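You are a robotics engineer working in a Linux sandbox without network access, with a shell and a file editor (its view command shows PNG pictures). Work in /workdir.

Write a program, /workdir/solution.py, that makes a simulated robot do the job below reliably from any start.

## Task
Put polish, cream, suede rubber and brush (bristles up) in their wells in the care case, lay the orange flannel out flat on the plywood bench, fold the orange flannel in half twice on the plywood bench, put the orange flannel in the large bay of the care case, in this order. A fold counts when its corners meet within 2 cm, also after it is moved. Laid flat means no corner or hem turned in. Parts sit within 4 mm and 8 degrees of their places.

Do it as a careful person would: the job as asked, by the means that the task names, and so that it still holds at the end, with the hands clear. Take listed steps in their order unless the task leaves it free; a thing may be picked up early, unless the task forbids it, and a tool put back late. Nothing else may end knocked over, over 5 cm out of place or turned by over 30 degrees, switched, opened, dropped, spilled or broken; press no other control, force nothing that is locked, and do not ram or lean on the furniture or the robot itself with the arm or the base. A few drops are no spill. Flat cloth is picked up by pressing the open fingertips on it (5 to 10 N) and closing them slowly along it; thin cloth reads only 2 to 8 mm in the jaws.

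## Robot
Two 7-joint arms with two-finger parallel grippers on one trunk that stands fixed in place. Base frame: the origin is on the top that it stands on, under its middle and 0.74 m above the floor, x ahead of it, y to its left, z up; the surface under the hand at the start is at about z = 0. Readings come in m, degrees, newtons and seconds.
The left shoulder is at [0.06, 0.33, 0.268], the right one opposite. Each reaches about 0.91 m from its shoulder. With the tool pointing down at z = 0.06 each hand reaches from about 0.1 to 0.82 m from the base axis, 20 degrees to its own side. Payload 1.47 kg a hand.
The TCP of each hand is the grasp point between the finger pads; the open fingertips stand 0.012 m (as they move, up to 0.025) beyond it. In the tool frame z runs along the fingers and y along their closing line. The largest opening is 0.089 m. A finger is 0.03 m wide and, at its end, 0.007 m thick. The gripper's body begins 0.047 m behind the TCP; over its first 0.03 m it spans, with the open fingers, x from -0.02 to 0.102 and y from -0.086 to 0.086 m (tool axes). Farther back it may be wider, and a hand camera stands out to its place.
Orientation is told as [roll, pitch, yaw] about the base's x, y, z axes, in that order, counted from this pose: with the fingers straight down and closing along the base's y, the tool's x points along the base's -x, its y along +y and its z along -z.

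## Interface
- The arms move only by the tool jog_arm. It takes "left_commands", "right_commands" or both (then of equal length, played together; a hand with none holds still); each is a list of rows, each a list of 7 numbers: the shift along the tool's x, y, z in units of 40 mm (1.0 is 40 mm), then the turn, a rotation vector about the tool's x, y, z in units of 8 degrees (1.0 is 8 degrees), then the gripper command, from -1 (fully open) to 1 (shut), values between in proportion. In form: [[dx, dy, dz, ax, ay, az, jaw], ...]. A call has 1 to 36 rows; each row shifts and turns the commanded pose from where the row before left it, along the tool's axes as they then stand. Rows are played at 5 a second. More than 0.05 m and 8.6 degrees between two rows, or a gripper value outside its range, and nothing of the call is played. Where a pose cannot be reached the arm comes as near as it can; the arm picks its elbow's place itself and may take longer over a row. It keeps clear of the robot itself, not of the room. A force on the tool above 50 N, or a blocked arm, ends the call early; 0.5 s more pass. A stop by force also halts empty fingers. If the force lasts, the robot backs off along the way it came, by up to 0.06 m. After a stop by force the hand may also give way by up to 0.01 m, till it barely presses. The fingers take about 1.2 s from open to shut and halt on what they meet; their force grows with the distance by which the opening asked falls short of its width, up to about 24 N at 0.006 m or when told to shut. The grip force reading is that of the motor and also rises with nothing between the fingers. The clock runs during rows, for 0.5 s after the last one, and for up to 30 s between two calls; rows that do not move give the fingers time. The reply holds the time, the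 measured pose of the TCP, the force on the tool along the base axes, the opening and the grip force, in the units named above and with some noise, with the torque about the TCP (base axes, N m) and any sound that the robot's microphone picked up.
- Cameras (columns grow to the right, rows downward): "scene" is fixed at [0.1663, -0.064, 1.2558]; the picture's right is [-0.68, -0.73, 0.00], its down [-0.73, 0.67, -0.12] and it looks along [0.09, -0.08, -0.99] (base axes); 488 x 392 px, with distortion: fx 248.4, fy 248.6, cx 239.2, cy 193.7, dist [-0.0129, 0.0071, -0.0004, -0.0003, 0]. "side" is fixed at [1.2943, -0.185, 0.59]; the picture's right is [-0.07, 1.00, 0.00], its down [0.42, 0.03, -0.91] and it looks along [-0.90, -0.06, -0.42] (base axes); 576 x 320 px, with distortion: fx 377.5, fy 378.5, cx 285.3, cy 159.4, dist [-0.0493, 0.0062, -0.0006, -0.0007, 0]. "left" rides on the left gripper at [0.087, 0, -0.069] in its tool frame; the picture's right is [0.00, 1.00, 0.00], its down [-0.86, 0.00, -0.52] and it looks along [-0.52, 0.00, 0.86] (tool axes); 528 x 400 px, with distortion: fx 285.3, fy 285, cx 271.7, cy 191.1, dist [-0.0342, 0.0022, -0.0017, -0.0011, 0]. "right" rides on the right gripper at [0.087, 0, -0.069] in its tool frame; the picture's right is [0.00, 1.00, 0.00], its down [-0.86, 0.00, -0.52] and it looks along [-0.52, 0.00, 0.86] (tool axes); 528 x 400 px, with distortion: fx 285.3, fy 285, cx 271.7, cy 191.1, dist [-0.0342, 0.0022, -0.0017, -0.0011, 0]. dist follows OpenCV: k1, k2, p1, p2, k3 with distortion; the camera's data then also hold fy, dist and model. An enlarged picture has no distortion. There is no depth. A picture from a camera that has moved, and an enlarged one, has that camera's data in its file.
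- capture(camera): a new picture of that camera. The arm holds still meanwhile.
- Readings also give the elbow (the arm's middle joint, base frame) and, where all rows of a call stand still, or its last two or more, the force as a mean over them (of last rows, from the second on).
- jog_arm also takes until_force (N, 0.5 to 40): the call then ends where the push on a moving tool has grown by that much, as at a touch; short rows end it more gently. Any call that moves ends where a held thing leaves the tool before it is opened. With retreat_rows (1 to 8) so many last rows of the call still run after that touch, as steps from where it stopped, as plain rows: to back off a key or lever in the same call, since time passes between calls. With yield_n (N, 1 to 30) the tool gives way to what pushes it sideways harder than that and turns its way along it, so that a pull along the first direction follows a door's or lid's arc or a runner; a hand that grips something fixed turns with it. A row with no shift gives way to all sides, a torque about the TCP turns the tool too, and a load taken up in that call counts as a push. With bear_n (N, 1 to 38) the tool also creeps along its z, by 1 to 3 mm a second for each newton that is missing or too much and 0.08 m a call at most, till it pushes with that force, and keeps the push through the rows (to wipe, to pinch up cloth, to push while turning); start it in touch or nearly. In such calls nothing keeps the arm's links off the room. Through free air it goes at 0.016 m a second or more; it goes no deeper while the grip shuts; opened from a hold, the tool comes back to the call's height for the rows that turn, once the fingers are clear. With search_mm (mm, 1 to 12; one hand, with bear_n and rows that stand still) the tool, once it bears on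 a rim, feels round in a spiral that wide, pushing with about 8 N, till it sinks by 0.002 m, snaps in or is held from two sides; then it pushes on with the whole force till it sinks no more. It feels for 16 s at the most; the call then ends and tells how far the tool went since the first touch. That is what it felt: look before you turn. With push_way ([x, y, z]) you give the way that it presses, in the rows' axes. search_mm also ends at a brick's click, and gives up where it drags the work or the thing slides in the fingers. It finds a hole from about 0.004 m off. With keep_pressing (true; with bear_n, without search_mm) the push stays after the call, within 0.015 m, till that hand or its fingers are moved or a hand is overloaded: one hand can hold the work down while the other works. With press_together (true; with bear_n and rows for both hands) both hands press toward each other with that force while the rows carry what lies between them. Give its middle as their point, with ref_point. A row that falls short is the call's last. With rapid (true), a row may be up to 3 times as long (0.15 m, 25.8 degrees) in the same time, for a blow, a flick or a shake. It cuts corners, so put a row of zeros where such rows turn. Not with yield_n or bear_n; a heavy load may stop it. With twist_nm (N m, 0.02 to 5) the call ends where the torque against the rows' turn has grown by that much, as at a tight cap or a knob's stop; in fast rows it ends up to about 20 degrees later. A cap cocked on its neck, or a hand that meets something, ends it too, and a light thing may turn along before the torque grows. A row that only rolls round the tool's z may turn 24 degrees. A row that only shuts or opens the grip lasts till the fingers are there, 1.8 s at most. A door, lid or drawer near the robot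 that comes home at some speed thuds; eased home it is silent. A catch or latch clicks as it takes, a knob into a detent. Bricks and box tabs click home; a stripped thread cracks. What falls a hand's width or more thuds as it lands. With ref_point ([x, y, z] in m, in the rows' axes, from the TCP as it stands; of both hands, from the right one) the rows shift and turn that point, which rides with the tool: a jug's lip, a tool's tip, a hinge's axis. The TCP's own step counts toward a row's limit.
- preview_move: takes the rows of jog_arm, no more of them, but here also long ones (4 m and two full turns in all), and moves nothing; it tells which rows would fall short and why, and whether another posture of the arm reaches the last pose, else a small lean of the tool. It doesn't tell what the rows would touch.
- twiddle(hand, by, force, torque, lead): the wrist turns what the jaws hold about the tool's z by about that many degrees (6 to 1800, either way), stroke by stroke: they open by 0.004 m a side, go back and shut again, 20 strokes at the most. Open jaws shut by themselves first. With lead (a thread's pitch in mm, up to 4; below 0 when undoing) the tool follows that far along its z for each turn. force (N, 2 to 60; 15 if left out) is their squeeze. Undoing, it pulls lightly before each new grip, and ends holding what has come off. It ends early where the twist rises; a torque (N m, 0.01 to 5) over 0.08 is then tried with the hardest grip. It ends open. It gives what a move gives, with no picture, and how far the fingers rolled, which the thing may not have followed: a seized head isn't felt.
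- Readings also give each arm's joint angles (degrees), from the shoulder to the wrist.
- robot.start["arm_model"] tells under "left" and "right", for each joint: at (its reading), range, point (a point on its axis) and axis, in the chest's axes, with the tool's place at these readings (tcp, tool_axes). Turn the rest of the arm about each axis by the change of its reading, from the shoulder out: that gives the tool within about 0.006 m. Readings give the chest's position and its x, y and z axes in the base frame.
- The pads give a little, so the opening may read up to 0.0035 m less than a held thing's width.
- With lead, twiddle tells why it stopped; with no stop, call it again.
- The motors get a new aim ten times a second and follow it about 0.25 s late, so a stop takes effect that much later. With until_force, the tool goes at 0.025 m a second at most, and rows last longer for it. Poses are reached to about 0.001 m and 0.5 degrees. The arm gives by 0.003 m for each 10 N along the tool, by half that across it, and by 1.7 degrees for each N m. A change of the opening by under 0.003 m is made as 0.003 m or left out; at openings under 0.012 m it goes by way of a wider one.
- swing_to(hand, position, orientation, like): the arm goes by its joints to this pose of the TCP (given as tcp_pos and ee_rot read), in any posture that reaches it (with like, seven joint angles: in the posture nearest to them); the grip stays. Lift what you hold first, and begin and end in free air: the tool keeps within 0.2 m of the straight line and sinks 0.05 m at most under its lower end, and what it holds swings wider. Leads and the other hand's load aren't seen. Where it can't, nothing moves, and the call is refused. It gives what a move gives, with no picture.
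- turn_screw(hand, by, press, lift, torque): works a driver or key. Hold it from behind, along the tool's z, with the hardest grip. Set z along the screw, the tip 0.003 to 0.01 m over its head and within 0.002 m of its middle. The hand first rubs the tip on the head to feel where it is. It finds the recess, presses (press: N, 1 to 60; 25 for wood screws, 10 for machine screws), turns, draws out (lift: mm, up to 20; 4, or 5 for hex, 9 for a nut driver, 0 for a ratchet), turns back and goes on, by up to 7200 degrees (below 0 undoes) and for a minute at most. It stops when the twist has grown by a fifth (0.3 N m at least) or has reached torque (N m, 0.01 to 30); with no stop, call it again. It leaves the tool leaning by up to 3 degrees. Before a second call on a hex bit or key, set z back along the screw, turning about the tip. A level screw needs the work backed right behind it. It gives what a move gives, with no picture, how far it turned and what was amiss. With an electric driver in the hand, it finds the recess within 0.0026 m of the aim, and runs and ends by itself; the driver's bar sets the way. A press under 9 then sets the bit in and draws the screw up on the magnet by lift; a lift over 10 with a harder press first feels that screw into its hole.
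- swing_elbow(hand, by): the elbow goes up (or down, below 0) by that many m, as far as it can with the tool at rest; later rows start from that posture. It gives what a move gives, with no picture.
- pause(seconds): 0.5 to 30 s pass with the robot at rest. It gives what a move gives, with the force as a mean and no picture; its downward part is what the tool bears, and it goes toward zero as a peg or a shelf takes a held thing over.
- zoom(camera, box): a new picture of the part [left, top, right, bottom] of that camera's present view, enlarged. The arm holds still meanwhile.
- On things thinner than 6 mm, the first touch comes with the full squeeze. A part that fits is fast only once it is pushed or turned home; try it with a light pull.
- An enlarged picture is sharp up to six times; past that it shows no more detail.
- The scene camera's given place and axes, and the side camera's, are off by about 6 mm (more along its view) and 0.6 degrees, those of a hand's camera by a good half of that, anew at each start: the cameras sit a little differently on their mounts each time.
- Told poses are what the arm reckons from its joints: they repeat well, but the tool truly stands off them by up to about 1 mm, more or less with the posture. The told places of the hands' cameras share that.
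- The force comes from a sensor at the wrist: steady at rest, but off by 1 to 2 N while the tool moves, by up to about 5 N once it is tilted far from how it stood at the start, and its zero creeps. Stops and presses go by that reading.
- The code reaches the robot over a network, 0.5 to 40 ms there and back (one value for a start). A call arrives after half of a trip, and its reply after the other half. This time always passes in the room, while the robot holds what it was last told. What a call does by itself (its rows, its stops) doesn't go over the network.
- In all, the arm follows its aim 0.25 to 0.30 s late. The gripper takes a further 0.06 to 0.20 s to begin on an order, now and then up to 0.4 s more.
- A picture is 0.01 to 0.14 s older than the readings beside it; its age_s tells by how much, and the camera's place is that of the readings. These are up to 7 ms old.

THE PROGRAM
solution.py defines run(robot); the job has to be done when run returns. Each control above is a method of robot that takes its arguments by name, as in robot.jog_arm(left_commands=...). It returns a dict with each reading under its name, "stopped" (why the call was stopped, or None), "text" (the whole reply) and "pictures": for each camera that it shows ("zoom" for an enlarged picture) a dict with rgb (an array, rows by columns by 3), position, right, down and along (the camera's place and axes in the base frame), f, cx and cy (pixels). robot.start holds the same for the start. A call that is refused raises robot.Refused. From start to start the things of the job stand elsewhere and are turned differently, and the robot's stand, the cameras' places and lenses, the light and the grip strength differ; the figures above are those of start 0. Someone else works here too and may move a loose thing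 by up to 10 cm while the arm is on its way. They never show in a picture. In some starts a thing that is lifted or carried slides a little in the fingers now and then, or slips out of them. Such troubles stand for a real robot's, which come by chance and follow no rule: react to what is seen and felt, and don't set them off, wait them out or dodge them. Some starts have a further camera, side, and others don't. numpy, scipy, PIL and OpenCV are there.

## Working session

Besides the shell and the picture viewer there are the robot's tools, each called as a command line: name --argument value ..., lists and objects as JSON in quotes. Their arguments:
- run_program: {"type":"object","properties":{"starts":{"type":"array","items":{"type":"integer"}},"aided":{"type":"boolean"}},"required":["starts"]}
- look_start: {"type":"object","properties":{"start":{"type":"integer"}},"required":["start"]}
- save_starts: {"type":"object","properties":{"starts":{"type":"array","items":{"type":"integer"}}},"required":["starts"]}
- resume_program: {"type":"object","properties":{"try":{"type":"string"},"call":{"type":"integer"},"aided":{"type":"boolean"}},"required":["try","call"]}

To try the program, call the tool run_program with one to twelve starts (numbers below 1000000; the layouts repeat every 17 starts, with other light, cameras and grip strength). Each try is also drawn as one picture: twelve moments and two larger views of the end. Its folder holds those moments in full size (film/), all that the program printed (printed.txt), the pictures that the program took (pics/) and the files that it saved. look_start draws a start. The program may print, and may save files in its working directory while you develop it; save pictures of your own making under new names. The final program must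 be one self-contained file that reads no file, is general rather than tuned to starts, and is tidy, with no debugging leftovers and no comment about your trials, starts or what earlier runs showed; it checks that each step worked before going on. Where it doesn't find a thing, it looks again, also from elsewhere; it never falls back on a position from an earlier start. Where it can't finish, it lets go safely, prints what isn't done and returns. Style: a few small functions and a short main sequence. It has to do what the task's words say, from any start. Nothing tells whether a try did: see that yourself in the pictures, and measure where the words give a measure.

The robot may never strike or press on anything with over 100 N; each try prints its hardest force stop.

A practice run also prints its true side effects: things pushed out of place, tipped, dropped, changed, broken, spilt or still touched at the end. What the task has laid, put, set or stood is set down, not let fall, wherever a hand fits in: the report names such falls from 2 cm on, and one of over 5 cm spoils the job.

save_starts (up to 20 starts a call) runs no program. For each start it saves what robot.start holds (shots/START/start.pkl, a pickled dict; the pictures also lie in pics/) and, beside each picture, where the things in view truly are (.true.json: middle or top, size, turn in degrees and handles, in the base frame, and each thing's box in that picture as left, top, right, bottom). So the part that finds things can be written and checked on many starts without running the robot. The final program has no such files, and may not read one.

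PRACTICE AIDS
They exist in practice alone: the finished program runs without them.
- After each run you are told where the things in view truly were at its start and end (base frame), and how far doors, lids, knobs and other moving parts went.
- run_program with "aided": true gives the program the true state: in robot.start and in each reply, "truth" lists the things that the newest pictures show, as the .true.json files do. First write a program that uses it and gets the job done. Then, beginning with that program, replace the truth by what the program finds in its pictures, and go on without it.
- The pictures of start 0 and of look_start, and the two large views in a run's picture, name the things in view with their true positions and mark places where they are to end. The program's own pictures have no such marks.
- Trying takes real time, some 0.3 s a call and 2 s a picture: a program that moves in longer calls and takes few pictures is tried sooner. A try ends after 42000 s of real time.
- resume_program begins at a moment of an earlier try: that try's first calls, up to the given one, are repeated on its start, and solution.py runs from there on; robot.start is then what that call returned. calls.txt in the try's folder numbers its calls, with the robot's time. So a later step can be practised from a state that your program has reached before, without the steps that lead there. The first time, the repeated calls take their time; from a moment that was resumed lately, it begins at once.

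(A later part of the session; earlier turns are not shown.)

```bash
cd /workdir && ls && wc -l src/*.py && cat src/p6.py
```

```text
dev
pics
runs
shots
solution.py
src
start0
  301 src/p1.py
  112 src/p2.py
  282 src/p3.py
  215 src/p4.py
  142 src/p5.py
  461 src/p6.py
 1513 total
# ---------------------------------------------------------------- holding the flannel

EMPTY = 0.0007  # the most that the jaws read with nothing in them
PLEAT = 0.0016  # the least that they read with a sound pleat
ONE_LAYER, HEAP = 0.002, 0.06  # the most that pressed fingertips stand above the bench on these
PINCH, FLAP, MARGIN = 0.034, 0.03, 0.017  # a pinch's opening, and how far it lies from the hem and from the side
HEM_SPAN = FLANNEL - 2 * MARGIN - 0.005


def touching(point, yaw, jaw=0, lean=0, toward=0):
    """The pose with the lowest edge of the fingertips at a point."""
    p = pose(point, yaw, jaw, lean, toward)
    tool = axes(p)
    return shifted(p, tool[:, 0] * np.clip(0.06 * tool[2, 0], -0.011, 0.011) - tool[:, 2] * tip_length(jaw))


def with_finger_still(p, jaw, way):
    """The jaws open to this width by moving only the finger that lies toward `way`."""
    line = axes(p)[:, 1]
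    return with_jaw(shifted(p, line * np.sign(line @ way) * (jaw - p[6]) / 2), jaw)


def raised(p, by):
    return shifted(p, by * UP)


def held_at(hand, point, yaw):
    """The shut fingertips at a point, leaning as far as the arm needs to reach it."""
    out, high = (point - [0.06, 0.33 * SIDE[hand], 0]) * [1, 1, 0], min(1, point[2] / 0.25)
    beyond = norm(out) - np.clip(norm(out), 0.25 + 0.14 * high, 0.66 - 0.16 * high)
    return touching(point, yaw, 0, np.clip(190 * beyond, -40, 40), bearing(out))


def pinches(hand, point, line, jaw=PINCH):
    """Yields (cost, pose) of the ways to stand both fingertips on a point, to shut along this bearing."""
    for yaw, lean in itertools.product(wrist_yaws(hand, line + 90), (0, 12, -12, 24, -24)):
        p = touching(point, yaw, jaw, lean, yaw)
        if room({hand: p}) > 0:
            yield 0.0006 * abs(lean), p


def go(arms, way, **options):
    """A move that has to go through with the flannel still in the jaws that held it."""
    if not arms.move(way, **options) or any(arms.width(hand) < EMPTY for hand in arms.holding):
        raise Mishap


def begin(arms, options):
    """Takes the hands to the start of the roomiest of their (cost, way) options. Returns those ways, or None."""
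    plans = [dict(zip(options, choice)) for choice in itertools.product(*options.values())]
    plans = [(sum(cost for cost, _ in plan.values()), {hand: way for hand, (_, way) in plan.items()}) for plan in plans]
    plans = [(min(0.02, way_room(ways, 2)) - cost, ways) for cost, ways in plans]
    for merit, ways in sorted(plans, key=lambda plan: -plan[0])[:5]:
        starts = {hand: way[0] for hand, way in ways.items() if hand not in arms.holding}
        roomy = merit > -0.015 and way_room(ways, 6) > -0.008
        if roomy and arms.travel(starts) and arms.can_go({hand: way[1:] for hand, way in ways.items()}):
            return ways
    return None


def press(arms, poses, force):
    """Brings the fingertips down till they stand on the cloth."""
    arms.move({hand: raised(p, 0.016) for hand, p in poses.items()}, step=0.012, until_force=6)
    for _ in range(4):
        before = dict(arms.at)
        arms.move({hand: arms.at[hand] for hand in poses}, rest=3, bear_n=force)
        if all(before[hand][2] - arms.at[hand][2] < 0.004 for hand in poses):
            break


def standing(p):
    """How high the lowest edge of the fingertips is."""
    return fingertips(p)[2] - 0.012 * abs(axes(p)[2, 0])


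def pinch(arms, poses, thickest):
    """Presses the open fingertips on the cloth, shuts them slowly along it and lifts the pleat.

    False, with the cloth left lying, if they feel more of it under them than `thickest` or catch none.
    """
    press(arms, poses, 6)
    jaws = [PINCH, *np.linspace(PINCH, 0.009, 5), 0, 0, 0]
    if all(standing(arms.at[hand]) < thickest for hand in poses):
        arms.move({hand: [with_jaw(arms.at[hand], jaw) for jaw in jaws] for hand in poses}, bear_n=7)
        if all(arms.width(hand) > PLEAT for hand in poses):
            arms.holding |= set(poses)
            go(arms, {hand: raised(arms.at[hand], 0.035) for hand in poses}, step=0.01, rest=2)
            return True
        arms.move({hand: [with_jaw(arms.at[hand], jaw) for jaw in jaws[::-1]] for hand in poses}, bear_n=5)
    arms.move({hand: raised(arms.at[hand], 0.05) for hand in poses}, step=0.015)
    return False


def pin(arms, way):
    """Stands the shut fingers on the cloth, leaning toward this bearing so that only the rear one presses."""
    arms.move({hand: touching(fingertips(arms.at[hand]), arms.at[hand][3], 0, 12, way) for hand in arms.holding})
    arms.move({hand: arms.at[hand] for hand in arms.holding}, rest=3, bear_n=4)


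def unpin(arms, way):
    """Opens the front fingers, which lets the cloth spring out, and lifts off."""
    hands = sorted(arms.holding)
    arms.holding.clear()
    jaws = [0, 0.01, 0.02, 0.03, 0.04]
    arms.move({hand: [with_finger_still(arms.at[hand], jaw, heading(way)) for jaw in jaws] for hand in hands},
              rest=5, bear_n=4)
    arms.move({hand: raised(arms.at[hand], 0.05) for hand in hands}, step=0.015)


def let_go(arms):
    """Lowers whatever the hands hold till they touch down, and opens them there."""
    hands = sorted(arms.holding)
    arms.holding.clear()
    if hands:
        arms.move({hand: raised(arms.at[hand], 0.03 - arms.at[hand][2]) for hand in hands}, step=0.005, until_force=5)
        arms.move({hand: [with_jaw(arms.at[hand], jaw) for jaw in (0.01, 0.02, 0.03, 0.04)] for hand in hands}, rest=2)
        arms.move({hand: raised(arms.at[hand], 0.05) for hand in hands}, step=0.015)


def drag(arms, moves, lines, jaw, spin=0):
    """Presses fingertips lightly on the flannel and slides it, each hand from one point to another."""
    ways = begin(arms, {hand: [
        (cost + 0.00002 * abs(abs(p[3]) - 180), [raised(p, 0.08), p, p + np.r_[end - start, spin, 0, 0, 0]])
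        for line in lines for cost, p in pinches(hand, start, line, jaw) if not (cost and spin)]
        for hand, (start, end) in moves.items()})
    if ways is None:
        raise Mishap
    press(arms, {hand: way[1] for hand, way in ways.items()}, 4)
    arms.move({hand: np.r_[way[2][:2], arms.at[hand][2], way[2][3:]] for hand, way in ways.items()},
              step=0.01, rest=2, bear_n=4)
    go(arms, {hand: raised(arms.at[hand], 0.04) for hand in ways}, step=0.015)


def hem_way(middle, span, yaws, steps):
    """The ways of hands that carry a hem of this span through (ahead, height) steps from a point."""
    return {hand: [held_at(hand, middle + [x, SIDE[hand] * span / 2, z], yaw) for x, z in steps]
            for hand, yaw in yaws.items()}


def stretch(arms, span, most):
    """Draws the hands apart till the cloth between them is taut, or up to this span. Returns their distance."""
    slack = arms.force("right")[1] - arms.force("left")[1]
    while span < most:
        go(arms, {hand: shifted(arms.at[hand], [0, 0.003 * SIDE[hand], 0]) for hand in SIDE}, rest=2)
        if arms.force("right")[1] - arms.force("left")[1] > slack + 2.5:
            break
        span += 0.006
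    return span


def hang_up(arms, spots, middle, steps, most=HEM_SPAN, thickest=ONE_LAYER):
    """Pinches two spots, turns them to face ahead and holds the flannel taut between them at the first step.

    Returns the span and the hands' yaws, or None if a step is out of reach or a spot is too thick.
    """
    options, span = {}, min(most + 0.01, norm(spots["left"].at - spots["right"].at) - 0.001)
    for hand, spot in spots.items():
        grips = [(0, arms.at[hand])] if hand in arms.holding else pinches(hand, spot.at, spot.into)
        options[hand] = [(cost, [raised(p, 0.08 * (hand not in arms.holding)), p, raised(p, 0.05),
                                 *hem_way(middle, span, {hand: p[3] - spot.into}, steps)[hand]])
                         for cost, p in grips]
    ways = begin(arms, options)
    if not ways or not pinch(arms, {hand: ways[hand][1] for hand in ways if hand not in arms.holding}, thickest):
        return None
    yaws = {hand: way[-1][3] for hand, way in ways.items()}
    go(arms, hem_way(middle, span, yaws, steps[:1]), step=0.025, rest=3)
    return stretch(arms, span, most), yaws


# ---------------------------------------------------------------- laying the flannel flat

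TRAIL = [(-0.33, 0.39), (-0.39, 0.375), (-0.26, 0.325), (-0.15, 0.25), (-0.05, 0.125), (0, 0.05)]
SPREAD = [(-0.06, 0.325), (-0.125, 0.285), (-0.13, 0.268), (-0.04, 0.232), (0.02, 0.195), (0.08, 0.14), (0.12, 0.075)]
ON_BENCH, OVER_EDGE = [(0.13, 0.025), (0.125, 0.008)], [(FRONT + 0.005, 0.025), (FRONT + 0.022, 0.004)]
FAIRLY_OPEN = 0.62  # of the flannel's area


def share_a_hem(a, b):
    """Whether two tips lie as the two ends of one hem would."""
    apart = a.at - b.at
    turns = np.array([wrap(a.into - bearing(-apart)), wrap(b.into - bearing(apart))])
    return 0.21 < norm(apart) < 0.305 and turns.prod() < 0 and (np.abs(np.abs(turns) - 45) < 30).all()


def corner_pairs(flannel):
    """The left and right corners of the hems that show and lie more or less across, the clearest first."""
    corners = sorted((tip for tip in flannel.tips if tip.doubt < 10), key=lambda tip: -tip.at[1])
    pairs = [(a, b) for a, b in itertools.combinations(corners, 2) if share_a_hem(a, b) and a.at[1] - b.at[1] > 0.1]
    return sorted(pairs, key=lambda pair: pair[0].doubt + pair[1].doubt)


def beside(tip, side, along=MARGIN):
    """The place for a pinch by a corner, along its right (-1) or left (1) hem; it faces away from that hem."""
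    inward = tip.into - 45 * side
    return Tip(tip.at + along * heading(inward + 90 * side) + FLAP * heading(inward), inward)


def hem_spot(tip, other):
    """The place for a pinch by the hem that runs from a corner to another point, and that hem's direction."""
    side = np.sign(wrap(bearing(other - tip.at) - tip.into))
    return beside(tip, side).at, tip.into + 45 * side


def hem_spots(left, right):
    """The places for two pinches by the hem that joins these corners, each with the way that is to face ahead."""
    spots = {"left": hem_spot(left, right.at), "right": hem_spot(right, left.at)}
    return {hand: Tip(at, wrap(hem + 90 * SIDE[hand])) for hand, (at, hem) in spots.items()}


def spread(arms, spots, middle, ending, *limits):
    """Lifts the flannel by two spots and draws it down over the bench; the hands that pinched it for this let go.

    The lower hem is dragged from its first touch on, so that it can't turn under. False if the spots can't be taken.
    """
    hands = [hand for hand in SIDE if hand not in arms.holding]
    hung = hang_up(arms, spots, middle, SPREAD + ending, *limits)
    if not hung:
        return False
    go(arms, hem_way(middle, *hung, np.multiply(SPREAD[1:], [1, min(1, 0.262 / hung[0])])), step=0.018)
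    go(arms, hem_way(middle, *hung, ending), step=0.01)
    arms.holding -= set(hands)
    ways = {}
    for hand in hands:
        way = [with_finger_still(arms.at[hand], jaw, heading(0)) for jaw in (0.01, 0.02, 0.03, 0.04, 0.04)]
        ways[hand] = way + [shifted(way[-1], [0.012, 0, z]) for z in (0.02, 0.07)]
    arms.move(ways, step=0.015)
    return True


def spread_by_corners(arms, site, flannel):
    """Spreads the flannel by two corners of one hem, if such show.

    If it lay fairly open, that hem is let go just beyond the bench's edge, so that the pleats drop out of it,
    and the flannel is then slid back on to the bench.
    """
    ending = OVER_EDGE if flannel.share > FAIRLY_OPEN else ON_BENCH
    if not any(spread(arms, hem_spots(*pair), site.place, ending) for pair in corner_pairs(flannel)):
        return False
    if ending is OVER_EDGE:
        flannel = find_flannel(arms, site.case, site.place + [0.05, 0, 0])
        hem = [np.percentile(flannel.outline[:, 0], 8), flannel.middle[1], 0]
        ends = np.array([hem, site.place - [FLANNEL / 2, 0, 0]])
        drag(arms, {hand: ends + [0.085, 0.095 * side, 0] for hand, side in SIDE.items()}, [0, 90], 0.01)
    return True


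def trail_way(end, yaw):
    return [held_at("left", end + [0, y, z], yaw) for y, z in TRAIL]


def first_grip(arms, flannel, end):
    """The left hand takes a corner that lies alone, or else the heap.

    Returns the yaw at which the rest of the cloth is to its right, and whether it has a corner.
    """
    tips = sorted(flannel.tips[:5], key=lambda tip: tip.doubt + 20 * tip.at[1])
    heap = flannel.middle - (flannel.size[0] - flannel.size[1] / 2) / 3 * heading(flannel.yaw % 180)
    choices = [([beside(tip, side) for side in (1, -1)], tip.into, ONE_LAYER) for tip in tips if tip.doubt < 25]
    choices += [([Tip(at, flannel.yaw), Tip(at, flannel.yaw + 90)], flannel.yaw % 180, HEAP) for at in (heap, flannel.middle)]
    for spots, into, thickest in choices:
        ways = begin(arms, {"left": [
            (cost + 0.00002 * abs(yaw - 180), [raised(p, 0.08), p, raised(p, 0.05), *trail_way(end, yaw)])
            for spot in spots for cost, p in pinches("left", spot.at, spot.into)
            for yaw in wrist_yaws("left", p[3] + 270 - into, 360)]})
        if ways and pinch(arms, {"left": ways["left"][1]}, thickest):
            return ways["left"][-1][3], thickest == ONE_LAYER and arms.width("left") < 2.5 * PLEAT
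    raise Mishap


def trail(arms, end, yaw):
    """Lets the flannel hang from the left hand and draws it out on the bench toward `end`. False if out of reach."""
    for way in (trail_way(end, yaw) for yaw in wrist_yaws("left", yaw, 360)):
        if way_room({"left": way}, 2) > -0.008 and arms.travel({}):
            go(arms, {"left": [raised(arms.at["left"], 0.03), way[0]]}, step=0.025, rest=3)
            go(arms, {"left": way[1:]}, step=0.02)
            return True
    return False


def second_grips(flannel, held, far_too):
    """Spots for the right hand, each with the thickest cloth that will do there.

    A neighbour of the held corner is best. A spot beside the far end halves the cloth unevenly, which bares one.
    """
    grips = [(*hem_spot(tip, held), ONE_LAYER) for tip in flannel.tips
             if tip.doubt < 12 and norm(tip.at - held) < 0.28 and abs(wrap(tip.into - bearing(held - tip.at))) < 100]
    if far_too:
        outline = np.roll(flannel.outline * [1, 1, 0], -np.argmax(norm(flannel.outline - held)), 0)
        spots = [rim.mean(0) + FLAP * heading(bearing(straight(rim)[0]) + 90) for rim in (outline[55:95], outline[-95:-55])]
        wide, narrow = sorted(spots, key=lambda at: -norm(np.cross(at - held, unit(outline[0] - held))))
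        grips += [(at, bearing(held - at), most) for at, most in ((narrow, ONE_LAYER), (wide, HEAP), (narrow, HEAP))]
    return [(Tip(at, wrap(line - 90)), thickest) for at, line, thickest in grips if norm(at - held) > 0.15]


def open_out(arms, site, end, yaw, rounds):
    """The left hand keeps its hold and the right takes one spot after another, till the flannel lies open."""
    spot, middle = site.place + [-0.01, 0.05, 0.002], site.place + [0, 0.03, 0]
    spins, trailing = itertools.cycle((0, 90, 0, -90)), True
    for _ in range(rounds):
        picture = next(views(arms, spot, 0.4, 0.23, slants=(0, -15, 15, -28, 28)), None)
        flannel = picture and flannel_in(picture, spot, 0.25, site.case)
        if not flannel or flannel.share > FAIRLY_OPEN or not trailing and corner_pairs(flannel):
            return
        held = Tip(fingertips(arms.at["left"]), arms.at["left"][3] - yaw)
        trailing = not any(spread(arms, {"left": held, "right": grip}, middle, ON_BENCH, 0.32, thickest)
                           for grip, thickest in second_grips(flannel, held.at, trailing))
        if trailing and not any(trail(arms, end, yaw + spin) for spin in (next(spins), 0)):
            return


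def flatten(arms, site, flannel):
    """One try at laying the flannel flat: by two corners in view, or by one and what then shows of another."""
    if not spread_by_corners(arms, site, flannel):
        end = np.array([0.37, site.place[1] + 0.235, 0])
        yaw, by_corner = first_grip(arms, flannel, end)
        if trail(arms, end, yaw):
            open_out(arms, site, end, yaw, 5 if by_corner else 1)
        let_go(arms)


# ---------------------------------------------------------------- folding the flannel

HALF = (FLANNEL - PINCH) / 2  # what hangs below a pinch on the middle line
LAY = [(-0.08, HALF + 0.03), (-0.08, HALF + 0.008), (-0.01, HALF - 0.025), (0.045, HALF - 0.07), (0.09, 0.025),
       (0.12, 0.008)]
OVERHANG, CLEAR = 0.024, 0.004  # of the cloth's hem and of the lower fingertip, beyond the bench's edge
LOOSE_SIDE = 0.015  # from the middle of the strip's end toward its loose corners
FLIP = np.array([(0.03, 0.025, 45), (0.2, 0.075, 25), (0.5, 0.115, 0), (0.75, 0.08, -20), (0.94, 0.032, -15),
                 (1, 0.011, 0)])  # part of the way, height, lean


def fold_once(arms, site, flannel):
    """Lifts the flannel by its middle line, so that its halves hang together, and draws them down on to the bench."""
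    (x, y, yaw), _ = rectangle(flannel.outline)
    yaw = wrap(yaw, 90)
    spots = {hand: Tip([x, y, 0] + (FLANNEL / 2 - MARGIN) * heading(yaw + 90 * side), yaw) for hand, side in SIDE.items()}
    hung = hang_up(arms, spots, site.place, LAY)
    if not hung:
        raise Mishap
    go(arms, hem_way(site.place, *hung, LAY[1:]), step=0.01, rest=2)
    pin(arms, 0)
    unpin(arms, 0)


def slide_to_edge(arms, site, flannel, folds, way):
    """Slides the flannel till the side that faces this way juts over the cut corner. Returns it and the far side."""
    for _ in range(5):
        if not has_shape(flannel, folds, True):
            break
        way += wrap(flannel.yaw - way, 90)
        hem, far = end_of(flannel, way), end_of(flannel, way + 180)
        droop = max(0, FLANNEL / folds + 0.003 - norm(hem.at - far.at))
        hem, aim = hem._replace(at=hem.at + droop * heading(way)), site.edge + OVERHANG * heading(OUT)
        off, spin = (hem.at - aim) @ turn(OUT * UP), wrap(OUT - hem.into)
        if (np.abs(off[:2]) < [0.0035, 0.008]).all() and abs(spin) < 3.5:
            return hem, far
        goal = aim - turn(spin * UP) @ (hem.at - flannel.middle) - 0.025 * (abs(spin) > 90) * heading(OUT)
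        drag(arms, {"left": (flannel.middle, goal)}, [flannel.yaw, flannel.yaw + 90], 0.07, spin)
        flannel, way = find_flannel(arms, site.case, goal), OUT
    raise Mishap


def grip_faces(arms, site, hem, least):
    """Brings one finger up from below the jutting hem and shuts the other on it. Returns how deep it holds it."""
    out, depth = heading(hem.into), (hem.at - site.edge) @ heading(OUT) - CLEAR
    way = [with_finger_still(touching(hem.at + (beyond - depth) * out + z * UP, hem.into + 90, 0, 50, hem.into + 180), jaw, UP)
           for beyond, z, jaw in ((0.035, 0.1, 0.06), (0.035, -0.032, 0.06), (0, -0.032, 0.06), (0, -0.012, 0.045),
                                  (0, 0.002, 0.03), (0, 0.005, 0.009), (0, 0.005, 0))]
    if not (arms.travel({"left": way[0]}) and arms.can_go({"left": way[1:]})):
        raise Mishap
    go(arms, {"left": way[1]}, step=0.02)
    go(arms, {"left": way[2]}, step=0.012, rest=2)
    go(arms, {"left": way[3:]}, step=0.006, rest=5)
    if arms.width("left") < least:
        arms.move({"left": way[-2::-1]}, step=0.012)
        raise Mishap
    arms.holding.add("left")
    return depth


def fold_again(arms, site, flannel):
    """Grips one end of the strip at the bench's cut corner and turns it over on to the other end."""
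    hem, far = slide_to_edge(arms, site, flannel, 1, OUT + wrap(flannel.yaw - OUT, 180))
    hem, far = (side._replace(at=side.at + LOOSE_SIDE * heading(side.into + way)) for side, way in ((hem, 90), (far, -90)))
    depth = grip_faces(arms, site, hem, 0.0019)
    start, end = (side.at - depth * heading(side.into) for side in (hem, far))
    facing = [hem.into + part * wrap(far.into + 180 - hem.into) for part in FLIP[:, 0]]
    go(arms, {"left": [touching(start + part * (end - start) + z * UP, way + 90, 0, lean, way + 180)
                       for (part, z, lean), way in zip(FLIP, facing)]}, step=0.012, rest=2)
    pin(arms, far.into)
    unpin(arms, far.into)


def put_in_bay(arms, site, flannel):
    """Grips the four hems at the bench's cut corner, carries the flannel over and lays it in the large bay."""
    hem, far = slide_to_edge(arms, site, flannel, 2, OUT + 180)
    depth = grip_faces(arms, site, hem, 0.0036)
    case = find_case(arms, site.case, ["right"])
    arms.travel({})
    body, yaw = norm(hem.at - far.at) - depth, case[2]
    end = in_case(case, np.add(BAY, [0, (body - depth) / 2]), CASE_FLOOR)
    way = [touching(hem.at - (depth + back) * heading(OUT) + z * UP, OUT + 90, 0, lean, OUT + 180)
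           for back, z, lean in ((0.005, 0.03, 45), (0.04, 0.1, 25), (0.08, 0.19, 10))]
    way += [touching(end + y * heading(yaw + 90) + z * UP, yaw + 180, 0, lean, yaw - 90) for y, z, lean in (
        (0.05, body + 0.07, 25), (0.01 - body, body + 0.05, 35), (-0.005 - body, body + 0.015, 35),
        (0.025 - body, body - 0.015, 35), (-0.03, 0.04, 25), (0, 0.012, 20))]
    go(arms, {"left": way[:3]}, step=0.012)
    go(arms, {"left": way[3:6]}, step=0.015, rest=4)
    go(arms, {"left": way[6:]}, step=0.01, rest=2, until_force=10)
    arms.holding.clear()
    arms.move({"left": [with_finger_still(way[-1], jaw, UP) for jaw in (0.01, 0.02, 0.03)]}, rest=2)
    arms.move({"left": [shifted(arms.at["left"], y * heading(yaw + 90) + z * UP) for y, z in ((0.02, 0.004), (0.026, 0.055))]},
              step=0.008)


def lies_in_bay(flannel, case):
    local = (flannel.outline - in_case(case, BAY, 0)) @ turn(case[2] * UP)
    return np.abs(local[:, :2]).max() < 0.105


def folds_seen(flannel, case, before):
    """How often the flannel on the bench is folded: once more than before, or still as often. None if it is untidy."""
    if on_case(flannel.outline, case).mean() > 0.1:
        return None
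    states = [(0, False)] if before is None else [(min(before + 1, 2), False), (before, before > 0)]
    return next((folds for folds, jutting in states if has_shape(flannel, folds, jutting)), None)


def pack_flannel(arms, case):
    """Lays the flannel flat, folds it twice and puts it in the bay, looking at it after each step."""
    site, folds = find_site(arms, case), None
    guess = site.place
    for _ in range(36):
        if folds == 2:
            site = site._replace(case=find_case(arms, site.case))
        flannel = find_flannel(arms, site.case, guess)
        if folds == 2 and lies_in_bay(flannel, site.case) and has_shape(flannel, 2, True):
            return
        folds = folds_seen(flannel, site.case, folds)
        try:
            if folds is None:
                guess = site.place
                flatten(arms, site, flannel)
            else:
                guess = [site.place + [0.06, 0, 0], site.edge - 0.19 * heading(OUT), in_case(site.case, BAY, 0)][folds]
                [fold_once, fold_again, put_in_bay][folds](arms, site, flannel)
        except Mishap:
            let_go(arms)
    raise Unfinished("the flannel does not lie folded in the large bay")


# ---------------------------------------------------------------- the job

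def run(robot):
    arms = Arms(robot)
    try:
        pack_flannel(arms, pack_parts(arms))
    except (Unfinished, robot.Refused) as reason:
        let_go(arms)
        print("Not finished:", reason)
    arms.travel({})
```

```bash
cd /workdir && cat src/p5.py
```

```text
# ---------------------------------------------------------------- seeing the flannel and the bench

FLANNEL = 0.295  # its side
PITCH = 0.001  # of its maps
SHAPES = [([289, 288], [312, 308], 17), ([289, 138], [313, 156], 14), ([143, 141], [164, 160], 14)]  # box and dent, mm
FRONT = 0.16  # from the flat flannel's middle to the bench's front edge
OUT = 45  # the way out over the bench's cut corner
Site = namedtuple("Site", "case edge place")  # the case, the cut corner's middle, the flat flannel's middle
Tip = namedtuple("Tip", "at into doubt", defaults=[0])  # the doubt is small for the cloth's own corners
Flannel = namedtuple("Flannel", "middle yaw size dent share ridge outline tips")  # dent: from its box to its outline


def on_case(points, case):
    """Which of these points lie on the case or close beside it."""
    return (np.abs((points - in_case(case, [0, -0.1], 0)) @ turn(case[2] * UP))[..., :2] < [0.12, 0.188]).all(-1)


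def orange_in(picture, middle, half, case):
    """A map round `middle`: the flannel's mask (None if it is not there), and each pixel's place and steepness."""
    plan, places = from_above(picture, middle, half, PITCH)
    rg, gb, _ = colours(plan, 0.8)
    patches = blobs(smoothed((rg > 0.31) & (~on_case(places, case) | (gb > 0.45)), 3, 5), 900)
    mask = max(patches, key=lambda patch: (gb[patch] > 0.5).sum(), default=None)
    if mask is None or (gb[mask] > 0.5).sum() < 500:
        return None, places, None
    return ndimage.binary_fill_holes(mask), places, np.clip(np.percentile(gb[mask], 85) - gb, 0, 1)


def outline_of(mask, places):
    """Points a millimetre apart round a mask, anticlockwise."""
    points = ndimage.gaussian_filter1d(places[border(mask)], 1.0, axis=0, mode="wrap")
    points = points[::int(np.sign(np.cross(points, np.roll(points, -1, 0))[:, 2].sum())) or 1]
    points = np.r_[points, points[:1]]
    along = np.r_[0, np.cumsum(norm(np.diff(points, axis=0)))]
    return np.stack([np.interp(np.arange(0, along[-1], 0.001), along, axis) for axis in points.T], 1)


def straight(points):
    """The direction of a row of points, and how far they stray from it."""
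    offsets = points - points.mean(0)
    way = np.linalg.svd(offsets, full_matrices=False)[2][0]
    return way * np.sign(way @ offsets[-1]), norm(np.cross(offsets, way)).max()


def tips_of(outline, places, steepness):
    """The outline's corners. The cloth's own are square, with straight hems, and lie level; they come first."""
    before, after = unit(outline - np.roll(outline, 14, 0)), unit(np.roll(outline, -14, 0) - outline)
    bend = np.degrees(np.arctan2(np.cross(before, after)[:, 2], (before * after).sum(1)))
    tips = []
    for i in np.flatnonzero((bend == ndimage.maximum_filter1d(bend, 29, mode="wrap")) & (bend > 45)):
        ways, strays = zip(*(straight(outline[(i + way * np.arange(4, 30)) % len(outline)]) for way in (1, -1)))
        distance = norm(places - outline[i])
        slopes = [steepness[distance <= max(reach, distance.min())].mean() / 0.1 for reach in (0.02, 0.05)]
        angle = abs(wrap(bearing(ways[0]) - bearing(ways[1])))
        doubt = norm([(angle - 90) / 15, max(strays) / 0.0015, *slopes]) ** 2
        tips.append(Tip(outline[i] * [1, 1, 0], bearing(sum(ways)), doubt))
    return sorted(tips, key=lambda tip: tip.doubt)


def ridge_of(steepness, inner):
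    """How far the steepest square centimetre or two stand out from the cloth round them."""
    near, wide = (ndimage.gaussian_filter(steepness * inner, reach)[inner]
                  / ndimage.gaussian_filter(inner * 1.0, reach)[inner] for reach in (2.5, 16))
    return np.sort(near - wide)[-150:][0]


def flannel_in(picture, middle, half, case):
    """The flannel as this picture shows it round `middle`, or None."""
    mask, places, steepness = orange_in(picture, middle, half, case)
    if mask is None:
        return None
    outline, inner = outline_of(mask, places), ndimage.binary_erosion(mask, iterations=3)
    box = (x, y), size, yaw = cv2.minAreaRect(outline[:, :2].astype("f4") * 1000)
    corners = cv2.boxPoints(box) / 1000
    rim = np.linspace(corners, np.roll(corners, 1, 0), 20).reshape(-1, 1, 2)
    return Flannel(np.array([x / 1000, y / 1000, 0]), yaw + 90 * (size[0] < size[1]), np.sort(size)[::-1] / 1000,
                   norm(rim - outline[:, :2]).min(1).max(), mask.sum() * (PITCH / FLANNEL) ** 2,
                   ridge_of(steepness, inner), outline, tips_of(outline, places[inner], steepness[inner]))


def find_flannel(arms, case, guess):
    """Looks down on the flannel, first where it should be and then all over the bench."""
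    for spot in [guess, *SEARCH_SPOTS[::-1], guess]:
        for _ in range(4):
            picture = next(views(arms, spot, 0.48, 0.24, slants=(0,)), None) or next(views(arms, spot, 0.4), None)
            flannel = picture and flannel_in(picture, spot + (0.002 + CASE_FLOOR * on_case(spot, case)) * UP, 0.3, case)
            if not flannel:
                break
            if norm(flannel.middle - spot) < 0.04:
                return flannel
            spot = flannel.middle
    raise Unfinished("the flannel was not found")


def has_shape(flannel, folds, jutting=False):
    """Whether the flannel lies as it should after so many folds, with nothing turned in. A jutting end may droop."""
    least, most, dent = SHAPES[folds]
    size, corners = flannel.size * 1000, sum(tip.doubt < 8 for tip in flannel.tips)
    fits = (size > np.subtract(least, 14 * jutting)).all() and (size < np.add(most, 4 * jutting)).all()
    smooth = flannel.dent * 1000 < dent + 8 * jutting and flannel.ridge < 0.18 + 0.07 * jutting
    return fits and smooth and (folds > 0 or corners >= 4)


def corner_of(flannel, way):
    """The flannel's outermost point on this bearing."""
    return flannel.outline[np.argmax(flannel.outline @ heading(way))] * [1, 1, 0]


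def end_of(flannel, way):
    """The middle of the flannel's side that faces about this way, and the way that it does face."""
    left, right = corner_of(flannel, way + 45), corner_of(flannel, way - 45)
    return Tip((left + right) / 2, way + wrap(bearing(left - right) - 90 - way))


def cut_corner_in(picture, middle):
    """The middle of the bench's cut far left corner and the x of its front edge; None if they are not in view."""
    plan, places = from_above(picture, middle, 0.22, PITCH)
    rg, gb, _ = colours(plan)
    wood = blobs(smoothed(rg + gb > 0.25, 5, 21), 20000)
    if not wood:
        return None
    rim = outline_of(wood[0], places)
    front, cut, left = ((rim @ heading(way)) for way in (0, OUT, 90))
    x, out, y = (np.median(far[far > far.max() - 0.006]) for far in (front, cut, left))
    length = np.sqrt(2) * (x + y) - 2 * out
    on_cut = np.count_nonzero(np.abs(cut - out) < 0.003) * 0.001
    if length < 0.1 or on_cut < 0.7 * length or max(x - middle[0], y - middle[1]) > 0.2:
        return None
    return np.array([x, y, 0]) - (length / 2 - 0.002) * heading(OUT), x


def find_site(arms, case):
    """Measures the bench's cut corner, where the flannel can be gripped by its faces, and the free place beside it."""
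    for aside in ([0, 0.4], [0, 0.48], [-0.06, 0.34], [0.05, 0.44], [0, 0.56], [0, 0.3]):
        spot = np.r_[case[:2] + aside, 0]
        for picture in itertools.islice(views(arms, spot, 0.4, hands=["left"], slants=(0,)), 2):
            if found := cut_corner_in(picture, spot):
                edge, front = found
                return Site(case, edge, np.array([front - FRONT, max(edge[1] - 0.212, case[1] + 0.24), 0]))
    raise Unfinished("the bench's corner was not found")
```

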